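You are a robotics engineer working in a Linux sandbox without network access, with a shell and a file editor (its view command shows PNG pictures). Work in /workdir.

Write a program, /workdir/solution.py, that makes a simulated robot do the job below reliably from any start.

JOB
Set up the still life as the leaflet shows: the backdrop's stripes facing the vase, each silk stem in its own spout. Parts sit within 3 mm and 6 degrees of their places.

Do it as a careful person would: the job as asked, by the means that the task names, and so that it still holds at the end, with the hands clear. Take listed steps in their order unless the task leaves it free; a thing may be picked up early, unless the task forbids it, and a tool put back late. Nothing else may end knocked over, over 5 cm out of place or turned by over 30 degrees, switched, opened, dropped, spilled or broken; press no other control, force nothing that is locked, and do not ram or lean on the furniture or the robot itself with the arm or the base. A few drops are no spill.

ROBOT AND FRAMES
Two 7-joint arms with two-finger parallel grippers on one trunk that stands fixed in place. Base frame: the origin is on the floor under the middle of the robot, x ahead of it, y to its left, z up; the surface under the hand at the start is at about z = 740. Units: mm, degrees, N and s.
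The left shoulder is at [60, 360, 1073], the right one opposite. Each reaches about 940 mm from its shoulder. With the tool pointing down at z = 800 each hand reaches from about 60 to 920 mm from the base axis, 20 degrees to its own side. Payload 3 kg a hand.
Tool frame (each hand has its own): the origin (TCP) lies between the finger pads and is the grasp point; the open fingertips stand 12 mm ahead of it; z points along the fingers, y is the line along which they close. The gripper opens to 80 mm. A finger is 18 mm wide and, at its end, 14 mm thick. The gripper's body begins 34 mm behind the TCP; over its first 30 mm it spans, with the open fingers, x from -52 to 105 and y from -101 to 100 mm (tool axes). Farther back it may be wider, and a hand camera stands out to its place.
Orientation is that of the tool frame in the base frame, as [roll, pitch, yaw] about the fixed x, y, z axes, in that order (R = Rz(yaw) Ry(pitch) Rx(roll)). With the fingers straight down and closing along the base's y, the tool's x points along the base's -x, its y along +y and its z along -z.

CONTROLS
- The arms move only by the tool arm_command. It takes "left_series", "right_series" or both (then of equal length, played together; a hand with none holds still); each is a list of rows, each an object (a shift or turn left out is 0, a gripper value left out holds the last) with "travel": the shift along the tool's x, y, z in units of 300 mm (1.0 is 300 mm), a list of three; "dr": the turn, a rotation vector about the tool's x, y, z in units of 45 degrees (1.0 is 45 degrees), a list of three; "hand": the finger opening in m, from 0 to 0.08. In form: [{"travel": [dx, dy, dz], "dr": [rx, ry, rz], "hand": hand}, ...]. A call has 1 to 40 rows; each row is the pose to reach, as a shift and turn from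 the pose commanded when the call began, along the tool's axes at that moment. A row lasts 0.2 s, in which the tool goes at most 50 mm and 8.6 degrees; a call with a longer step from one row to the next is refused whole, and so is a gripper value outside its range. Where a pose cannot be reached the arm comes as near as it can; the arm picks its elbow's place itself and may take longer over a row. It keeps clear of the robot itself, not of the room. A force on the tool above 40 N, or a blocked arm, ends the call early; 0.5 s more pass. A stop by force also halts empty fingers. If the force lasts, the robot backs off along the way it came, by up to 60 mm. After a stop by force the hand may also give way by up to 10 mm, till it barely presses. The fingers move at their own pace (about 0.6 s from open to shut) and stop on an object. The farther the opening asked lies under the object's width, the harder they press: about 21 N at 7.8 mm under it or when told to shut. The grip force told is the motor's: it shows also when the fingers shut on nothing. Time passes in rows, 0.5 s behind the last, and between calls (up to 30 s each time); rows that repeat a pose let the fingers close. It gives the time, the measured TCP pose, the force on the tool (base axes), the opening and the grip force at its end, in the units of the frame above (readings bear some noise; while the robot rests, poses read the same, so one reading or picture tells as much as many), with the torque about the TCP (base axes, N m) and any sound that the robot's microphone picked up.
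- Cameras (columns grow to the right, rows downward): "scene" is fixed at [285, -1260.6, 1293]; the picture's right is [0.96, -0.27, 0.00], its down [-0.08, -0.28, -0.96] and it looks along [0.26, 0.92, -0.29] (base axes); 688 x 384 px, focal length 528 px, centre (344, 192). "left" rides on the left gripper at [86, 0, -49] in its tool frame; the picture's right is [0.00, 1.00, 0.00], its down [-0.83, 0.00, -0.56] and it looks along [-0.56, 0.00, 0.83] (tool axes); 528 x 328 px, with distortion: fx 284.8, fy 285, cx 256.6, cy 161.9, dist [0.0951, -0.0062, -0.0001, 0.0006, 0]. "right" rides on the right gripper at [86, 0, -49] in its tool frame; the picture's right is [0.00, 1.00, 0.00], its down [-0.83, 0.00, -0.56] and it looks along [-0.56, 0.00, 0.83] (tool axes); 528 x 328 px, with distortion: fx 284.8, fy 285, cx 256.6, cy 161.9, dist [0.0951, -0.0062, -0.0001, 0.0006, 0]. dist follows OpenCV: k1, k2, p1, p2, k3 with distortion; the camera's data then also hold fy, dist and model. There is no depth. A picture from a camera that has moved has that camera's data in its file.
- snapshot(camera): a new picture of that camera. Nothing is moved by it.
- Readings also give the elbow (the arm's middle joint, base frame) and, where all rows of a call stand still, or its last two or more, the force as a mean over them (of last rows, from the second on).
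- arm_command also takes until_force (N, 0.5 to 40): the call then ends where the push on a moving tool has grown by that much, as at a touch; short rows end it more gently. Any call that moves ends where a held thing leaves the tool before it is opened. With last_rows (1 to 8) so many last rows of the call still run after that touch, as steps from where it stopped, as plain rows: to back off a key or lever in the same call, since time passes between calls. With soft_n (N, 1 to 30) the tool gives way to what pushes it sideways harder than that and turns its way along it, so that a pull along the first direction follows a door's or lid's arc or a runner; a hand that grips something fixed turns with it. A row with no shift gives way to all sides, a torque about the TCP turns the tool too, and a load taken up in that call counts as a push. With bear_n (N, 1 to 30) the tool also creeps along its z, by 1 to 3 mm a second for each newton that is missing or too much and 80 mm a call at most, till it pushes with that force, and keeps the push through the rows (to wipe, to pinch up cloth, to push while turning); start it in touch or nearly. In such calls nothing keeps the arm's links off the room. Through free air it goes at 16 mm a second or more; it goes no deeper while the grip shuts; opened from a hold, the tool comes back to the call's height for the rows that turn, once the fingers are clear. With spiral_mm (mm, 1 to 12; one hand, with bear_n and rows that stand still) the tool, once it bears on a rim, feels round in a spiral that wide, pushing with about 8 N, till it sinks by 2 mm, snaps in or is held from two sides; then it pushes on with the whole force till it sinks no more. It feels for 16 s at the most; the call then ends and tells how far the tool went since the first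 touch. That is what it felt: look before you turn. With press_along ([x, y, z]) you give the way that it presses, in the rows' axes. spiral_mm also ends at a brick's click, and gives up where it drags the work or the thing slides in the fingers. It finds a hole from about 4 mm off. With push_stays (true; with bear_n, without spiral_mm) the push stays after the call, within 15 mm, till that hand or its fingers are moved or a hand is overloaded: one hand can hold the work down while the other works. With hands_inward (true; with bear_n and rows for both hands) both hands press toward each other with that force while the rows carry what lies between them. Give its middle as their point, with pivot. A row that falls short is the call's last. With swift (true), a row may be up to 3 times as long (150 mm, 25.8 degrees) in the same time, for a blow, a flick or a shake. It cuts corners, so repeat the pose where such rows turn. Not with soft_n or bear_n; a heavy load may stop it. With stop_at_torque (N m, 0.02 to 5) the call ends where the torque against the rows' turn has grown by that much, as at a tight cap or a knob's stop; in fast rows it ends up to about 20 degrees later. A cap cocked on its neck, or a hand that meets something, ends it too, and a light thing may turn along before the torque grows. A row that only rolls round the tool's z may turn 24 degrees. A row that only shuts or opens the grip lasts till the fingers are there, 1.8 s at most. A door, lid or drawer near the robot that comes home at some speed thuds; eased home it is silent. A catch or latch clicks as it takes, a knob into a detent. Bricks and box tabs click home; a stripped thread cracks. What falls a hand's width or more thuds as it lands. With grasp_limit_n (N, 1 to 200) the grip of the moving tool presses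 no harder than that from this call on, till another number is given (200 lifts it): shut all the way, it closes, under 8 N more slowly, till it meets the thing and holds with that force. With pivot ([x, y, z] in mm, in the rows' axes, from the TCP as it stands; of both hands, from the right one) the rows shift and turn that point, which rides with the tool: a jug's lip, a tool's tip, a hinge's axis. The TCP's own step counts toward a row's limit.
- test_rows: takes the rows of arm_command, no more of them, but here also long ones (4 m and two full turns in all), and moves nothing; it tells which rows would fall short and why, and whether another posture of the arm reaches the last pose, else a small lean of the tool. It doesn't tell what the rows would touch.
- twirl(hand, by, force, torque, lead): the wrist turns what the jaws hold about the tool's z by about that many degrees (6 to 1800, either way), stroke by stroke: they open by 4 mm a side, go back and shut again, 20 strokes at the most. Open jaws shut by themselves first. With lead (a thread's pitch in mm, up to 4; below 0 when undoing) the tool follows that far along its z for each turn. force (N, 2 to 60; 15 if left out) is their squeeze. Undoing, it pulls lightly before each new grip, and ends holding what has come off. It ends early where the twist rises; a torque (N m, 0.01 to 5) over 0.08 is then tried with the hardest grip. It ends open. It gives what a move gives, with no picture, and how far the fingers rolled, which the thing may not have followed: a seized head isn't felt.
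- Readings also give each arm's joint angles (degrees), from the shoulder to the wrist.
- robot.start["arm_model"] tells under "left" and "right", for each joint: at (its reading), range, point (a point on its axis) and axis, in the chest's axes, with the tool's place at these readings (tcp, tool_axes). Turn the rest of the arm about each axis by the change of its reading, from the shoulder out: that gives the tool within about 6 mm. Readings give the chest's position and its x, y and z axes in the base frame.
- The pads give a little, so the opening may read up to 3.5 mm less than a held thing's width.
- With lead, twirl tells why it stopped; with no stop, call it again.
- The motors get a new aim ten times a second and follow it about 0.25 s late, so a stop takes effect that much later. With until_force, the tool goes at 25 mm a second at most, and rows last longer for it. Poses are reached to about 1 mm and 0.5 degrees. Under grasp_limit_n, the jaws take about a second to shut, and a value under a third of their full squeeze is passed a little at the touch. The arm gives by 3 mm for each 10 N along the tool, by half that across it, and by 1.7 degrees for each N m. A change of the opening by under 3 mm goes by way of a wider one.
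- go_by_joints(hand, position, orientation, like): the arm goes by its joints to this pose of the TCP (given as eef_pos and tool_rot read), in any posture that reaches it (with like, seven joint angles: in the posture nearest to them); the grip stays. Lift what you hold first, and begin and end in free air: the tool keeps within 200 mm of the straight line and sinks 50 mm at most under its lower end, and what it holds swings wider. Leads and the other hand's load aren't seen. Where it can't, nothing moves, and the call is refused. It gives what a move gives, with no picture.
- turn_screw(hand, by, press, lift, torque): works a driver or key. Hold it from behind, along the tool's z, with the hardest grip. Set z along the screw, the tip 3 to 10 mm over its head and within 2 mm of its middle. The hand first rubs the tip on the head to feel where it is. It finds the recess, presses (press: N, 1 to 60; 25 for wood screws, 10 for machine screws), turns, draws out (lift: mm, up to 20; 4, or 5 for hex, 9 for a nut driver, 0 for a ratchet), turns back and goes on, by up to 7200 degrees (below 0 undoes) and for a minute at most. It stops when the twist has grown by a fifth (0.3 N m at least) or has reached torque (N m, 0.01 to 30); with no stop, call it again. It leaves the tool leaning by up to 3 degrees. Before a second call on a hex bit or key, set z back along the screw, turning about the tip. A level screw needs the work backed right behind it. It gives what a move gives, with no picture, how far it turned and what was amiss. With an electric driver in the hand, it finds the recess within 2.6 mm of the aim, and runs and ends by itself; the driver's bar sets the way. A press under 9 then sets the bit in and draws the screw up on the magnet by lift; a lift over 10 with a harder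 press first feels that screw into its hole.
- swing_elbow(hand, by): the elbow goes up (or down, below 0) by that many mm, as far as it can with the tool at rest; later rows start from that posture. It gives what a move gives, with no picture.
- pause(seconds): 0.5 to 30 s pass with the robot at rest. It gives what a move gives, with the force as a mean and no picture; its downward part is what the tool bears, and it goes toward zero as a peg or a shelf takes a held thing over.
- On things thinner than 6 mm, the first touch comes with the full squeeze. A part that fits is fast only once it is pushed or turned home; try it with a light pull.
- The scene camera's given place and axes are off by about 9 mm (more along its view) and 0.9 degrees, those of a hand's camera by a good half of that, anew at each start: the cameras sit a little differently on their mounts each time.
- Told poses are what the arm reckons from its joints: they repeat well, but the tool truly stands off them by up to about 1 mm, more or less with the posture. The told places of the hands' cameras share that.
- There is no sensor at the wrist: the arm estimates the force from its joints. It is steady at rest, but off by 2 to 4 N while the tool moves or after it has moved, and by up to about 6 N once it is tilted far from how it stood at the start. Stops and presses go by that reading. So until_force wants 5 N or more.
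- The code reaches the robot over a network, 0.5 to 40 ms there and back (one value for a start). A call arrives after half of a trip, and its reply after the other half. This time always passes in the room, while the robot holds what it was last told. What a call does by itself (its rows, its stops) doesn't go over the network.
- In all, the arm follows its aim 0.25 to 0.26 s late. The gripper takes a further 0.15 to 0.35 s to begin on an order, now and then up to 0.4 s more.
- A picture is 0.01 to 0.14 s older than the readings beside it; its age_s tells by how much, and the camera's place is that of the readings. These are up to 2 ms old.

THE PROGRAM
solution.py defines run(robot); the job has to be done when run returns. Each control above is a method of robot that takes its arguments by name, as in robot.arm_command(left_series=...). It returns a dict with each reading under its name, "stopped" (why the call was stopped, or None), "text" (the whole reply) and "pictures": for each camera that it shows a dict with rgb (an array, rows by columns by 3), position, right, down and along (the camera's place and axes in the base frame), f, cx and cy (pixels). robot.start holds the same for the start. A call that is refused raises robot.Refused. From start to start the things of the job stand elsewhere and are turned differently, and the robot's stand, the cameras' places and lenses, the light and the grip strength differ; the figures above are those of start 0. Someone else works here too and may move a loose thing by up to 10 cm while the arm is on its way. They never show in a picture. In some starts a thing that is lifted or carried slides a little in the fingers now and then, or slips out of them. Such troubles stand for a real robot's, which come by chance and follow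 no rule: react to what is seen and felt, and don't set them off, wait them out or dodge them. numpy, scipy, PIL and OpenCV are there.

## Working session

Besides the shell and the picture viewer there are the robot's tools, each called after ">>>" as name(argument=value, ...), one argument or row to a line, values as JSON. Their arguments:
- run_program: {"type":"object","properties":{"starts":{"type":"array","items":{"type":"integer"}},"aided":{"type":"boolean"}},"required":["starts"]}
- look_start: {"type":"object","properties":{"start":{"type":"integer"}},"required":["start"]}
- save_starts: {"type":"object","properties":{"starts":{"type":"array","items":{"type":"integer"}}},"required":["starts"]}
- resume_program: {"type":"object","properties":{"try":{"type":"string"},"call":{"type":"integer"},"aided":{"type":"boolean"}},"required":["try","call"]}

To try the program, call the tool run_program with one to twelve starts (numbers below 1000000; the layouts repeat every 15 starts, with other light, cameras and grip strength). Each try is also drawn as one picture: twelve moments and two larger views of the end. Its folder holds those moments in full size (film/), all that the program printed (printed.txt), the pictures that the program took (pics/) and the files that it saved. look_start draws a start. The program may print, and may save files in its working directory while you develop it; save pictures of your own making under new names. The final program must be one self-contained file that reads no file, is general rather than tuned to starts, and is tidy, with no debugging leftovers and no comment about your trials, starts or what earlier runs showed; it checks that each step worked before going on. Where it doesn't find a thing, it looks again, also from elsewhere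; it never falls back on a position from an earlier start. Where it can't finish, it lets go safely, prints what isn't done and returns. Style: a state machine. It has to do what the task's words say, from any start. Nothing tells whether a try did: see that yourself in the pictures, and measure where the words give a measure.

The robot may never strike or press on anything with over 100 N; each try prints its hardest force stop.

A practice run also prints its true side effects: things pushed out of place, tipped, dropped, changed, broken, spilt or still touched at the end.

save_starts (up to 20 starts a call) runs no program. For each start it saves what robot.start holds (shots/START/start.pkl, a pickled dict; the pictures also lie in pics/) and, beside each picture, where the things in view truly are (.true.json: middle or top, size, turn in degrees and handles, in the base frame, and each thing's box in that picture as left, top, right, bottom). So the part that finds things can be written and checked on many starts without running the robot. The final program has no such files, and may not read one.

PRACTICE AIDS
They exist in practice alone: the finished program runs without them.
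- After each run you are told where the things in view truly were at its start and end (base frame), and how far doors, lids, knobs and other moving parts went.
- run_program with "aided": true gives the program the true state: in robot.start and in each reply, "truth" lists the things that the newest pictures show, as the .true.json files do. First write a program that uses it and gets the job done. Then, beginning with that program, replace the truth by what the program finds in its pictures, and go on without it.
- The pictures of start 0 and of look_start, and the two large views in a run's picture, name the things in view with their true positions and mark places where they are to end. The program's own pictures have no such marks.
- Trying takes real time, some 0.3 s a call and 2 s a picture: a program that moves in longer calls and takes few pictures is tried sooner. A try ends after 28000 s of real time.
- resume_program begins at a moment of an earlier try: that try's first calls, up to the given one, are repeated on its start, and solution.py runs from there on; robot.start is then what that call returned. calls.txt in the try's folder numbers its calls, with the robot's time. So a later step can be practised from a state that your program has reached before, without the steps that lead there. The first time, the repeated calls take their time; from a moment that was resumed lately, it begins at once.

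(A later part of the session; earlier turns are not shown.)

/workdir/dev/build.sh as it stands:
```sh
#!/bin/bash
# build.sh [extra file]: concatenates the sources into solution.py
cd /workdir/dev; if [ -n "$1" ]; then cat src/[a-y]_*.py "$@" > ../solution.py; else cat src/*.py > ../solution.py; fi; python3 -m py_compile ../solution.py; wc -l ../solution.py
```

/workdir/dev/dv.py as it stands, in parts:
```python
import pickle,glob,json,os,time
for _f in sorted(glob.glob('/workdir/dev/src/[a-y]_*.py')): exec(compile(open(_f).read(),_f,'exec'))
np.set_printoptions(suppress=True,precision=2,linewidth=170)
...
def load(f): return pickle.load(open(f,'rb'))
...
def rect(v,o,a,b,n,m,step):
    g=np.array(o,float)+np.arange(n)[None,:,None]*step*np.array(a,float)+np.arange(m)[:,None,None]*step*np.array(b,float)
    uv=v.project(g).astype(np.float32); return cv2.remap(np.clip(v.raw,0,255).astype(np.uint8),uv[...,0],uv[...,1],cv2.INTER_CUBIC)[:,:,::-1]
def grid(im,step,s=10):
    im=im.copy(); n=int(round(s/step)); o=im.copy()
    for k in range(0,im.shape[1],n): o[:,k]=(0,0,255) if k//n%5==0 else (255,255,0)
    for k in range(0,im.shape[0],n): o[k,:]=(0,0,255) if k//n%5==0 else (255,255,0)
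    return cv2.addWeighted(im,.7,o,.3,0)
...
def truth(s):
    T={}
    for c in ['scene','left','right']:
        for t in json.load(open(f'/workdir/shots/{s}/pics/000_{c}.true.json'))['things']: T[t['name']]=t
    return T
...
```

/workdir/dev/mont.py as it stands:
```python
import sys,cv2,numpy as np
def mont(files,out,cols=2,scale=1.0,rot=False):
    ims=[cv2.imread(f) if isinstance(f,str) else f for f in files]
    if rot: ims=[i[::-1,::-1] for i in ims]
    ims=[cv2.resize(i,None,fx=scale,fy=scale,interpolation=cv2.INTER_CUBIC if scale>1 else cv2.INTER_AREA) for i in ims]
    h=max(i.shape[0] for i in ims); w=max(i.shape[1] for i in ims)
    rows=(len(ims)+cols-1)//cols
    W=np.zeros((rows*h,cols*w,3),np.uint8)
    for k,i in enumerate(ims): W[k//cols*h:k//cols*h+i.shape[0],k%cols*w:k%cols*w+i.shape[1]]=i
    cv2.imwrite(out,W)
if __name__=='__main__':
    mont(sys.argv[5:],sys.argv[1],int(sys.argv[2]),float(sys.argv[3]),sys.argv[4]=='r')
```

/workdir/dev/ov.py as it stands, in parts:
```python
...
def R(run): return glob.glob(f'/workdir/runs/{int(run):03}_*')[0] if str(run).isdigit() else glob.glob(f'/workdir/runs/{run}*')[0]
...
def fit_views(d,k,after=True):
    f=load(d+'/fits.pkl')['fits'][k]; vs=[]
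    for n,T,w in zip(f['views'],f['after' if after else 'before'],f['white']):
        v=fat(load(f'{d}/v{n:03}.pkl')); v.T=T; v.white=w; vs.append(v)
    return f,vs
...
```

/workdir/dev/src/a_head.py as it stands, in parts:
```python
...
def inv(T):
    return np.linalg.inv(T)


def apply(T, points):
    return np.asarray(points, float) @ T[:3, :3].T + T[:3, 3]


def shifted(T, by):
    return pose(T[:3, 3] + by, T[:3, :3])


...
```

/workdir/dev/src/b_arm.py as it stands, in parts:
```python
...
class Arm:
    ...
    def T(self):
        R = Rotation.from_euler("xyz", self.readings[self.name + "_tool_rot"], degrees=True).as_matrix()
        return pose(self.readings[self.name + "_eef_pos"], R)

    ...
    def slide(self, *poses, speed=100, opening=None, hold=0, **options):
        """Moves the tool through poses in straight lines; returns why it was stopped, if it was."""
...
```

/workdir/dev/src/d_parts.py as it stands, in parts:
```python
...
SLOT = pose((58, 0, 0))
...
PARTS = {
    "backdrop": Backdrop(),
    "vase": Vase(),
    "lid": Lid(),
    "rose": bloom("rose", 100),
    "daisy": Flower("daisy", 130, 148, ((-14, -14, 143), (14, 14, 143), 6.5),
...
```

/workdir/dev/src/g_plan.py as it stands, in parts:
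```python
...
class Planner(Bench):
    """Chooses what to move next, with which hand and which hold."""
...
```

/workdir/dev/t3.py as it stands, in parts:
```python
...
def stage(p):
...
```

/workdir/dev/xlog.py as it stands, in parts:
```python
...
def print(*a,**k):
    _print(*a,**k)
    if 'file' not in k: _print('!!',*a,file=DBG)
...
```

View /workdir/runs/016_start214/film.png

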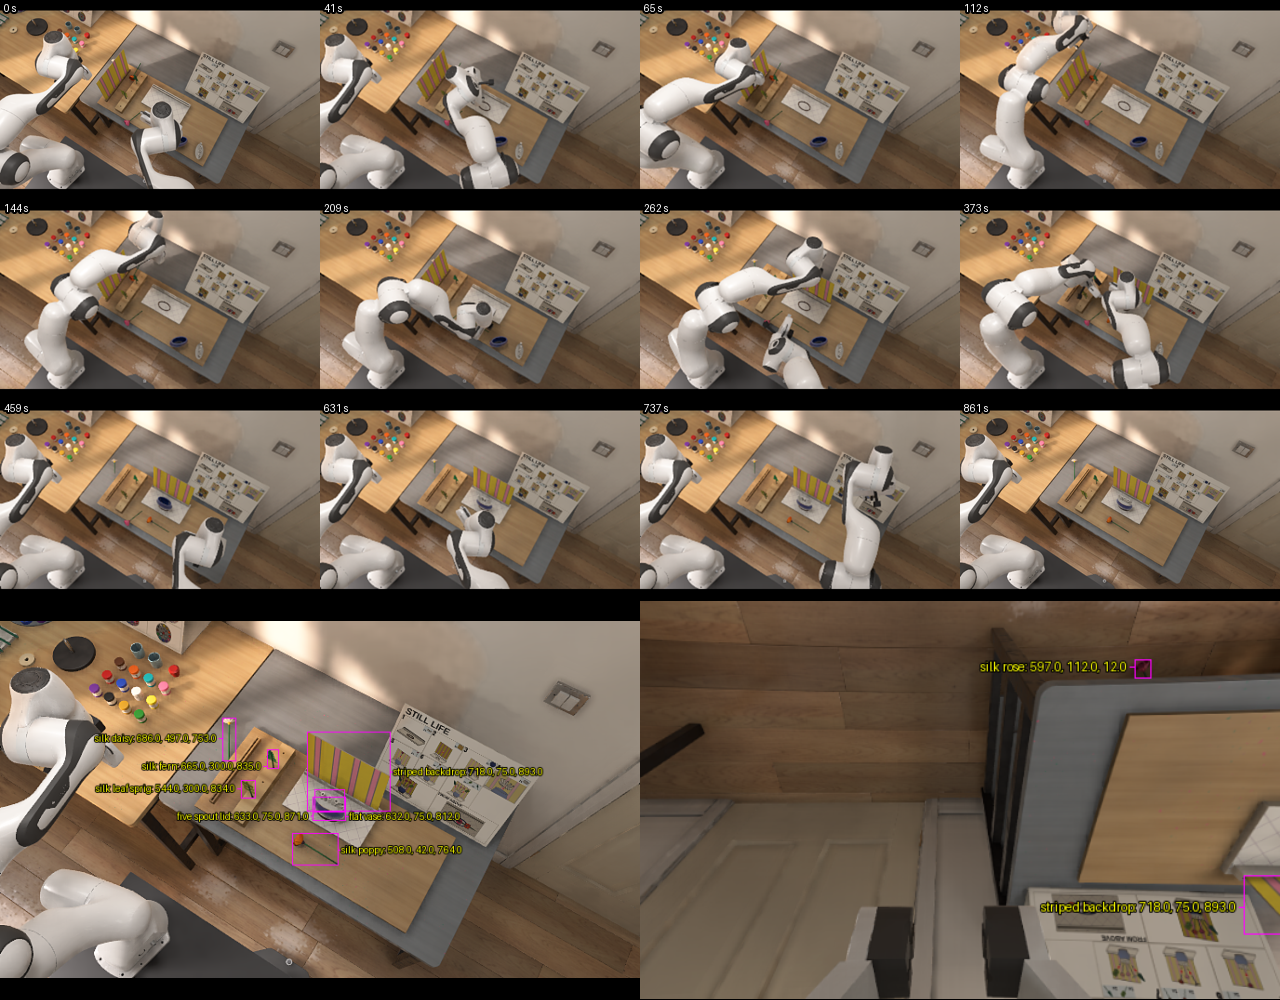

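```bash
cd /workdir/runs/; L=/workdir/dev/lg; $L 016_start210 'carry.*sprig' 22 150; echo; $L 016_start211 'carry.*sprig' 20 150; echo;  $L 016_start221 'carry.*sprig' 16 150; echo; $L 016_start223 'carry.*sprig' 6;  $L 016_start223 'carry.*fern' 50 | grep -v cmd
```

```text
carry #357 t559 r867 cpu38 sprig left seat c155 o11 hold[-2.1 -1.7 61.4] z[0.7 0.59 -0.4]
align #359 t565 r878 cpu38 
 . view 93 left az65 el29 eye [-20. -162. 263.]
 . fit#100 lid v[93] sh0.00 met[0] d[-0. 0. 0.] r[0. 0. 0.] [-22. -1.1 80.5] z[0. 0. 1.] y[-0.04 1. -0.]
!! align: the lid is not to be seen at its place
recover #361 t566 r883 cpu38 
carry #361 t566 r883 cpu38 sprig left seat c155 o11 hold[-2.1 -1.7 61.4] z[0.7 0.59 -0.4]
align #362 t567 r884 cpu38 
 . view 94 left az65 el29 eye [-20. -162. 263.]
 . fit#101 lid v[94] sh0.00 met[0] d[-0. 0. 0.] r[0. 0. 0.] [-22. -1.1 80.5] z[0. 0. 1.] y[-0.04 1. -0.]
!! align: the lid is not to be seen at its place
recover #364 t568 r889 cpu39 
carry #364 t568 r889 cpu39 sprig left seat c155 o11 hold[-2.1 -1.7 61.4] z[0.7 0.59 -0.4]
align #365 t569 r890 cpu39 
 . view 95 left az65 el29 eye [-20. -162. 263.]
 . fit#102 lid v[95] sh0.00 met[0] d[-0. 0. 0.] r[0. 0. 0.] [-22. -1.1 80.5] z[0. 0. 1.] y[-0.04 1. -0.]
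!! align: the lid is not to be seen at its place
recover #367 t570 r895 cpu40 
carry #367 t570 r895 cpu40 sprig left seat c155 o11 hold[-2.1 -1.7 61.4] z[0.7 0.59 -0.4]
align #368 t572 r896 cpu40 
 . view 96 left az65 el29 eye [-20. -162. 263.]
 . fit#103 lid v[96] sh0.00 met[0] d[-0. 0. 0.] r[0. 0. 0.] [-22. -1.1 80.5] z[0. 0. 1.] y[-0.04 1. -0.]

carry #469 t704 r1033 cpu47 sprig right seat c177 o11 hold[-1.1 -2.6 60.2] z[0.4 0.87 -0.3]
align #473 t711 r1044 cpu47 
 . view 119 left az-30 el10 eye [-201. 50. 168.]
 . view 120 left az-80 el22 eye [-60. 135. 214.]
 . view 121 right az73 el18 eye [-35. -177. 255.]
 . fit#115 lid v[119, 120, 121] sh0.73 met[94, 84, 1] d[0.4 -0.2 0.] r[-0. 0. -0.7] [-23.1 0.9 80.5] z[0. 0. 1.] y[0.03 1. -0.]
 . fit#116 sprig v[119, 120] sh0.57 met[112, 76] d[-1.1 -0.6 0.7] r[0. 0.8 7.] [-25.7 -61.3 146.] z[0.01 -0.58 0.81] y[-0.11 0.81 0.58]
 . fit#117 sprig v[119, 120] sh0.57 met[114, 77] d[-0. -0.1 5.8] r[-0. 0. 0.1] [-25.7 -61.3 145.8] z[0.01 -0.58 0.81] y[-0.12 0.81 0.58]
 . #485 cmd right rows10 op4.0 F[-1.5, 1.5, 0.8] M[-0.12, 0.14, -0.13] 
 . view 122 left az-80 el22 eye [-60. 135. 214.]
 . view 123 right az67 el19 eye [-41. -161. 235.]
 . fit#119 lid v[122, 123] sh0.60 met[82, 1] d[0. -0. 0.] r[0. 0. 0.] [-23.1 0.9 80.5] z[0. 0. 1.] y[0.03 1. -0.]
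 . fit#120 sprig v[122, 119] sh0.45 met[54, 113] d[-0.3 0.1 0.4] r[0.2 0.1 0.3] [-24.6 -46.4 126.1] z[-0.01 -0.59 0.81] y[0.01 0.81 0.59]
 . fit#121 sprig v[122, 119] sh0.38 met[62, 80] d[0.6 -0.5 2.2] r[-1.7 -1.7 5.1] [-23.9 -44.6 122.8] z[-0.04 -0.57 0.82] y[-0.07 0.82 0.56]
!! align: the sprig is not to be made out in the hand
recover #487 t729 r1087 cpu49 
 . #488 cmd right rows5 op4.0 F[-2.3, 2.2, -2.7] M[0.09, 0.15, -0.49] 
carry #488 t731 r1090 cpu49 sprig right seat c177 o11 hold[-1.1 -2. 59.7] z[0.51 0.81 -0.29]
align #492 t739 r1103 cpu49 
 . view 124 left az-30 el10 eye [-201. 51. 168.]

carry #348 t553 r821 cpu39 sprig left seat c133 o11 hold[-2.3 -1.1 61.6] z[0.65 0.65 -0.41]
align #351 t560 r833 cpu39 
 . REFUSED go_by_joints it found no way there; nothing moved
 . REFUSED go_by_joints it found no way there; nothing moved
 . REFUSED go_by_joints it found no way there; nothing moved
 . REFUSED go_by_joints it found no way there; nothing moved
!! align: the right arm refuses a move: it found no way there; nothing moved
recover #358 t569 r852 cpu43 
carry #358 t569 r852 cpu43 sprig left seat c133 o11 hold[-2.3 -1.1 61.6] z[0.65 0.65 -0.41]
align #360 t573 r859 cpu43 
 . REFUSED go_by_joints it found no way there; nothing moved
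 . REFUSED go_by_joints it found no way there; nothing moved
 . REFUSED go_by_joints it found no way there; nothing moved
 . REFUSED go_by_joints it found no way there; nothing moved
!! align: the right arm refuses a move: it found no way there; nothing moved
recover #367 t584 r886 cpu50 

carry #328 t513 r734 cpu35 sprig right seat c165 o11 hold[-1. -2.6 60.8] z[0.4 0.87 -0.29]
align #332 t520 r747 cpu35 
 . view 85 left az-20 el11 eye [-206. 12. 170.]
 . view 86 left az-69 el22 eye [-99. 160. 226.]
 . view 87 right az75 el17 eye [-28. -174. 259.]
 . fit#91 lid v[85, 86, 87] sh0.74 met[154, 115, 0] d[-0. 0.1 -0.] r[-0. 0. 0.7] [-21.6 0.5 80.5] z[0. 0. 1.] y[-0.01 1. -0.]
carry #376 t579 r861 cpu40 fern left seat c95 o11 hold[-1.4 2.4 65.6] z[0.52 -0.75 -0.41]
align #377 t580 r863 cpu40 
 . view 99 right az20 el10 eye [-208. -14. 172.]
 . view 100 right az70 el22 eye [-86. -121. 209.]
 . view 101 left az-69 el25 eye [-32. 166. 274.]
 . fit#111 lid v[99, 100, 101] sh0.72 met[97, 100, 3] d[0.7 0.1 0.] r[-0. -0. -0.2] [-20.9 0.6 80.5] z[0. 0. 1.] y[-0.01 1. -0.]
 . fit#112 fern v[99, 100] sh0.73 met[82, 84] d[-0.5 0.1 1.4] r[1. 0.4 0.] [-22.5 63.5 146.9] z[-0. 0.57 0.82] y[-0.01 0.82 -0.57]
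 . fit#113 fern v[99, 100] sh0.73 met[82, 86] d[-0. 0. 1.] r[0. 0. -0.] [-22.5 63.5 146.9] z[-0. 0.57 0.82] y[-0.01 0.82 -0.57]
 . view 102 right az70 el22 eye [-86. -121. 209.]
 . view 103 left az-69 el24 eye [-32. 152. 250.]
 . fit#115 lid v[102, 103] sh0.62 met[99, 7] d[0. 0. 0.] r[-0. -0. -0.] [-20.9 0.6 80.5] z[0. 0. 1.] y[-0.01 1. -0.]
 . fit#116 fern v[102, 99] sh0.72 met[92, 81] d[0.1 -0. 0.] r[-0.1 -0.1 -0.3] [-21.7 47.6 125.1] z[-0.01 0.59 0.81] y[-0.01 0.81 -
 . fit#117 fern v[102, 99] sh0.72 met[92, 81] d[0. -0. 1.] r[0. -0. -0.] [-21.7 47.6 125.1] z[-0.01 0.59 0.81] y[-0.01 0.81 -0.59]
insert #388 t594 r898 cpu41 fern left seat c95 o11 hold[-1.8 3.3 64.2] z[0.53 -0.75 -0.39]
check #391 t603 r918 cpu41 
 . view 104 right az70 el22 eye [-86. -121. 209.]
 . view 105 left az-69 el24 eye [-59. 175. 217.]
 . fit#119 lid v[104, 105] sh0.59 met[98, 63] d[0. 0. 0.] r[-0. 0. -0.] [-20.9 0.6 80.5] z[0. 0. 1.] y[-0.01 1. -0.]
 . fit#120 fern_seated v[104, 105] sh0.70 met[87, 66] d[-0. -1.1 -0.5] r[-4. -0.5 0.] [-20.7 27.5 99.2] z[-0.02 0.64 0.77] y[-0. 0
choose #394 t604 r922 cpu42 
 . place fern [-20.7 27.5 99.2] z[-0.02 0.64 0.77] y[-0. 0.76 -0.64] SEATED [1.5 4.1]
review #394 t604 r922 cpu42 
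choose #394 t604 r922 cpu42 
finish #394 t604 r922 cpu42 
!! The still life is set up.
```

```bash
cd /workdir/dev; python3 ov.py 016_start211 2 520x440 2 117 121
```

```text
(no output)
```

View /tmp/o.png

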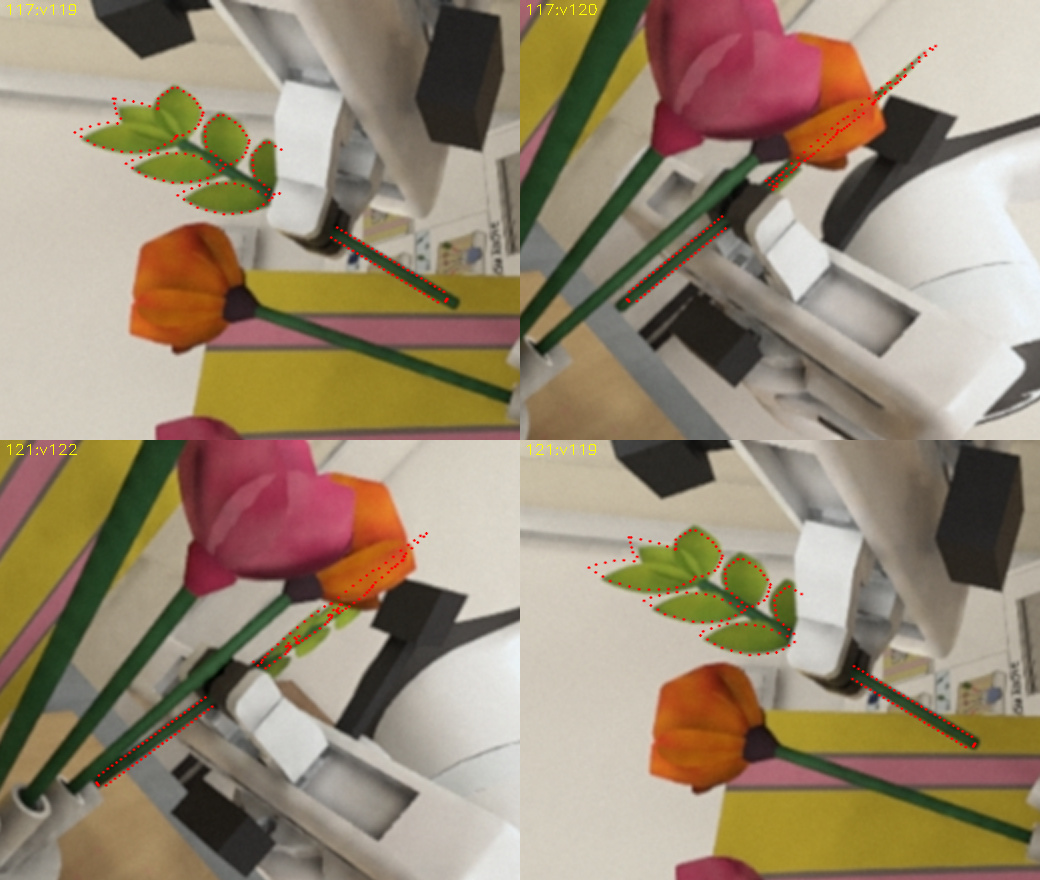

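```bash
cd /workdir/dev; cat > x8.py <<'E'


import pickle
np.set_printoptions(suppress=True,precision=1,linewidth=200)
def run(robot):
    D='/workdir/runs/016_start212/'
    st=pickle.load(open(D+'state067.pkl','rb')); robot.start['arm_model']=st['model']
    b=Planner(robot); b.stage,b.leaflet,b.places=st['stage'],st['leaflet'],st['places']; b.searching=False
    arm=b.arms['left']; part=PARTS['backdrop']; hold=inv(pickle.load(open(D+'fits.pkl','rb'))['fits'][34]['T'])@arm.T
    goal=b.stage@SLOT; top=goal@part.entry[0]@hold
    def card(): return (inv(goal)@arm.T@inv(hold))[:3,3]
    def tell(w):
        r=robot.snapshot(camera='right'); print(w,[(t['centre'],t['tilt']) for t in r['truth'] if 'backdrop' in t['name']])
    for dx,dy in [(-1.5,0),(-1,0),(-.5,0),(0,0),(.5,0),(1,0),(1.5,0),(0,-1.5),(0,-.7),(0,.7),(0,1.5)]:
        path=[shifted(goal@s@hold,(dx,dy,0)) for s in part.entry]
        s=arm.slide(*path,speed=9,hold=3,until_force=8)
        print(dx,dy,card(),(s or '')[:18],arm.readings['left_contact_force'],arm.readings['left_wrist_torque'])
        arm.slide(shifted(arm.T,(30-card()[2])*Z),top,speed=30,hold=2)
E
./build.sh x8.py
cat > t16.py <<'E'
from ov import *
ims=[]
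for run,k,j in (('016_start211',118,0),('016_start223',94,0),('016_start223',114,0)):
    f,vs=fit_views(R(run),k); v=vs[j]; T=f['T']; print(f['name'])
    im=grid(rect(v,apply(T,(0,-35,170)),T[:3,1],-T[:3,2],420,620,1/6),1/6)
    p=PARTS['fern' if k==114 else 'sprig']
    for piece in p.shape.pieces:
        cv2.polylines(im,[cv2.convexHull(np.c_[(piece[:,1]+35)*6,(170-piece[:,2])*6].astype(np.int32))],True,(255,255,255),1)
    ims.append(im)
mont(ims,'/tmp/o.png',3)
E
python3 t16.py
```

```text
1978 ../solution.py
rod
rod
rod
```

View /tmp/o.png

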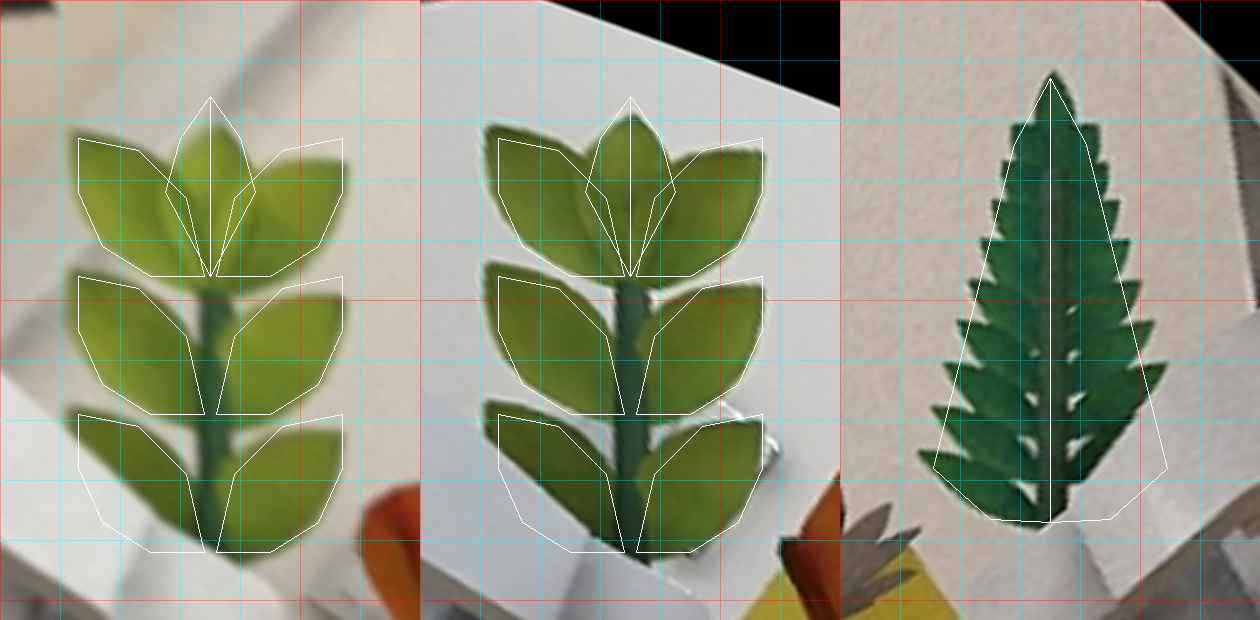

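>>> resume_program(
  try="016_start212",
  call=96,
  aided=true,
)

```text
start 212: the program ran to its end; ended at 225 s after 22 calls; force stops 0; side effects: sl backdrop is still touched; picture: runs/018_start212/film.png
truly, at the start (base frame, mm): striped backdrop middle [705.0, 365.0, 877.0], turned 0.0 degrees; flat vase middle [769.0, -263.0, 796.0], turned 178.0 degrees; five spout lid middle [544.0, -181.0, 776.0], turned -120.0 degrees; silk fern middle [765.0, 250.0, 835.0], turned -90.0 degrees; silk daisy middle [569.0, 177.0, 759.0], turned -36.0 degrees; silk rose middle [587.0, 4.0, 765.0], turned -140.0 degrees; silk poppy middle [587.0, 74.0, 758.0], turned -179.0 degrees; silk leaf sprig middle [644.0, 250.0, 834.0], turned -90.0 degrees; still life stage middle [755.0, 25.0, 771.0], turned -90.0 degrees; still life board middle [705.0, 25.0, 766.0], turned -90.0 degrees; flower leaflet middle [1048.0, -229.0, 873.0], turned -83.0 degrees
truly, at the end (base frame, mm): striped backdrop middle [814.0, 28.0, 926.0], turned -90.0 degrees; flat vase middle [769.0, -263.0, 796.0], turned 178.0 degrees; five spout lid middle [544.0, -181.0, 776.0], turned -120.0 degrees; silk fern middle [765.0, 250.0, 835.0], turned -90.0 degrees; silk daisy middle [569.0, 177.0, 759.0], turned -36.0 degrees; silk rose middle [587.0, 4.0, 765.0], turned -140.0 degrees; silk poppy middle [587.0, 74.0, 758.0], turned -179.0 degrees; silk leaf sprig middle [644.0, 250.0, 834.0], turned -90.0 degrees; still life stage middle [755.0, 25.0, 771.0], turned -90.0 degrees; still life board middle [705.0, 25.0, 766.0], turned -90.0 degrees; flower leaflet middle [1048.0, -229.0, 873.0], turned -83.0 degrees
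-1.5 0 [-0.4 -1.7  1.4]  [0.0, -2.5, -0.8] [0.3, 0.04, 0.31]
-1 0 [-0.1 -1.5  1.1]  [-1.4, -2.0, -0.4] [0.31, -0.11, 0.4]
-0.5 0 [ 0.3 -3.  25.6] stopped in row 10  [-0.8, -2.5, -1.7] [0.26, -0.19, -0.04]
0 0 [0.1 0.2 0.2]  [-2.0, -2.4, -1.7] [0.32, -0.19, 0.04]
0.5 0 [ 1.8 -1.4 25. ] stopped in row 10  [-0.7, -3.9, -1.4] [0.55, -0.13, 0.05]
1 0 [ 2.3 -2.5 25.4] stopped in row 10  [1.0, -2.7, -0.5] [0.46, -0.13, -0.03]
1.5 0 [ 1.6 -1.6 24.8] stopped in row 10  [-0.3, -2.7, -2.2] [0.26, -0.1, 0.04]
0 -1.5 [ 0.2 -2.7  0.3]  [-1.5, -3.0, -2.9] [0.4, -0.19, 0.37]
0 -0.7 [ 0.  -2.3  0.6]  [0.0, -4.1, -2.1] [0.5, -0.03, 0.19]
0 0.7 [-0.1 -0.7  0.4]  [-0.6, -4.2, -2.5] [0.4, -0.12, 0.11]
0 1.5 [ 0.2 -0.2  0.8]  [-2.0, -3.0, -3.3] [0.13, -0.13, 0.06]
```

```bash
cd /workdir/dev; cat > ed.py <<'E'
def sub(f,a,b):
    f='/workdir/dev/src/'+{'a':'a_head','b':'b_arm','c':'c_view','d':'d_parts','e':'e_find','f':'f_bench','g':'g_plan','h':'h_job'}[f]+'.py'
    s=open(f).read(); assert s.count(a)==1,(f,s.count(a),a); open(f,'w').write(s.replace(a,b,1))
def cut(f,a,b,new):
    f='/workdir/dev/src/'+{'a':'a_head','b':'b_arm','c':'c_view','d':'d_parts','e':'e_find','f':'f_bench','g':'g_plan','h':'h_job'}[f]+'.py'
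    s=open(f).read(); assert s.count(a)==1,(f,s.count(a),a); i=s.index(a); j=s.index(b,i+1) if b else len(s); open(f,'w').write(s[:i]+new+s[j:])
E
L=./lg; $L 016_start214 'inspect_part.*poppy' 8 160; $L 016_start210 'carry.*vase' 22 | grep -v view; for s in 210 211 221 223; do grep 'place backdrop' ../runs/016_start$s/debug.txt | tail -1; done; python3 - <<'E'
from dv import *
print(truth(0)['silk leaf sprig'],truth(0)['silk fern'],truth(0)['still life stage'])
E
```

```text
inspect_part #66 t87 r114 cpu13 poppy left ASIDE c134 o11 hold[-6.8 0. 38.5] z[0.98 0. -0.21]
 . view 20 left az101 el60 eye [136. 166. 211.]
 . view 21 left az-99 el40 eye [151. 487. 153.]
 . fit#21 poppy v[20, 21] sh0.98 met[121, 126] d[0.3 0.1 1.8] r[-0.1 0.2 0.] [172.7 304.6 -25.2] z[-0.96 -0.18 0.2] y[0.19 -0.98 0.]
 . fit#22 poppy v[20, 21] sh0.98 met[121, 126] d[-0.1 -0. 1.] r[-0. 0. 0.] [172.7 304.6 -25.2] z[-0.96 -0.18 0.2] y[0.19 -0.98 0.]
fetch #76 t114 r142 cpu14 poppy left ASIDE c134 o11 hold[-6.8 0. 38.5] z[0.98 0. -0.21]
 . #77 cmd left rows5 op10.9 F[-0.9, 1.7, -0.1] M[-0.14, -0.03, 0.02] 
 . view 22 left az18 el55 eye [56. 275. 86.]
carry #144 t226 r296 cpu17 vase left seat c39 o12 hold[0.3 -0.2 83.7] z[-0. 0. -1.]
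align #145 t228 r299 cpu17 
 . fit#39 stage v[38, 39, 40] sh0.55 met[168, 197, 177] d[-0. -0. 0.] r[-0. 0. -0.] [-0. -0. 0.] z[0. 0. 1.] y[0. 1. -0.]
 . fit#40 vase v[38, 39, 40] sh0.53 met[99, 96, 58] d[-0.9 0.2 -0.4] r[-0.3 0.9 -3.9] [-22.6 -0.2 34.7] z[0.01 0.01 1.] y[0.07 1. 
 . fit#41 mouth v[38, 39, 40] sh0.89 met[0, 26, 8] d[0.2 0.3 0.1] r[-0. 0. 0.5] [-21.1 0.6 34.7] z[0. 0. 1.] y[0.06 1. -0.]
 . #154 cmd left rows10 op45.5 F[0.0, -0.7, -2.0] M[0.11, 0.1, 0.01] 
 . fit#42 stage v[41, 42] sh0.56 met[180, 148] d[-0. -0. 0.] r[-0. -0. -0.] [-0. -0. 0.] z[-0. 0. 1.] y[0. 1. -0.]
 . fit#43 vase v[41, 42, 38] sh0.49 met[96, 56, 81] d[-1. -0.6 -0.4] r[-0.8 0.7 -1.] [-23. -0.8 9.8] z[0.02 0.01 1.] y[0.02 1. -0.
 . fit#44 mouth v[41, 42, 38] sh0.95 met[27, 11, 0] d[-0. 0.3 0.3] r[-0. 0. 1.1] [-21.6 0.8 10.1] z[0. 0. 1.] y[-0. 1. -0.]
insert #156 t242 r325 cpu19 vase left seat c39 o12 hold[-0.5 -2.1 84.2] z[-0. 0. -1.]
 . #157 cmd left rows10 op45.8 F[-0.8, 0.6, 1.1] M[0.08, 0.32, 0.0] STOP row 7 (left hand): 
!! insert: the vase does not go in: STOP row 7 (left hand): 
recover #157 t244 r328 cpu19 
 . #158 cmd left rows6 op45.8 F[1.0, 0.6, -2.0] M[-0.01, 0.25, 0.06] 
carry #158 t246 r330 cpu19 vase left seat c39 o12 hold[-0.5 -2.1 84.2] z[-0. 0. -1.]
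align #160 t250 r337 cpu19 
  . place backdrop [58.5 -0.8  0.6] z[ 0.01 -0.01  1.  ] y[-0.    1.    0.01] SEATED [1.1 1. ]
  . place backdrop [56.   0.1  0.5] z[ 0.01 -0.    1.  ] y[0.01 1.   0.  ] SEATED [2.1 0.9]
  . place backdrop [58.5  1.2  0.3] z[ 0.03 -0.01  1.  ] y[-0.    1.    0.01] SEATED [1.4 2. ]
  . place backdrop [58.5  0.8 -0.3] z[-0.02 -0.    1.  ] y[-0.  1.  0.] SEATED [1. 1.]
{'name': 'silk leaf sprig', 'centre': [544.0, 200.0, 834.0], 'size': [43.0, 5.0, 155.0], 'yaw': -90.0, 'tilt': 1, 'foot_top_z': [756.0, 911.0]} {'name': 'silk fern', 'centre': [665.0, 200.0, 835.0], 'size': [46.0, 5.0, 158.0], 'yaw': -90.0, 'tilt': 0, 'foot_top_z': [756.0, 914.0]} {'name': 'still life stage', 'centre': [655.0, -25.0, 771.0], 'size': [280.0, 150.0, 38.0], 'yaw': -90.0, 'tilt': 0, 'foot_top_z': [752.0, 790.0], 'box': [294, -18, 546, 97]}
```

```bash
cd /workdir/dev; ./lg 016_start214 'view 22 ' 4 160; python3 ov.py 016_start214 1.5 0 1 24
```

```text
 . view 22 left az18 el55 eye [56. 275. 86.]
 . fit#23 poppy v[22] sh0.92 met[108] d[0.2 -0.1 0.6] r[-0. -1.4 -0.] [172.1 304.6 -25.2] z[-0.96 -0.19 0.23] y[0.17 -0.98 -0.1]
 . fit#24 poppy v[22] sh0.93 met[114] d[-0.5 0.1 0.] r[0.1 -1. -0.] [178. 305.7 -26.1] z[-0.95 -0.19 0.24] y[0.17 -0.98 -0.1]
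!! the poppy is not where it should be
```

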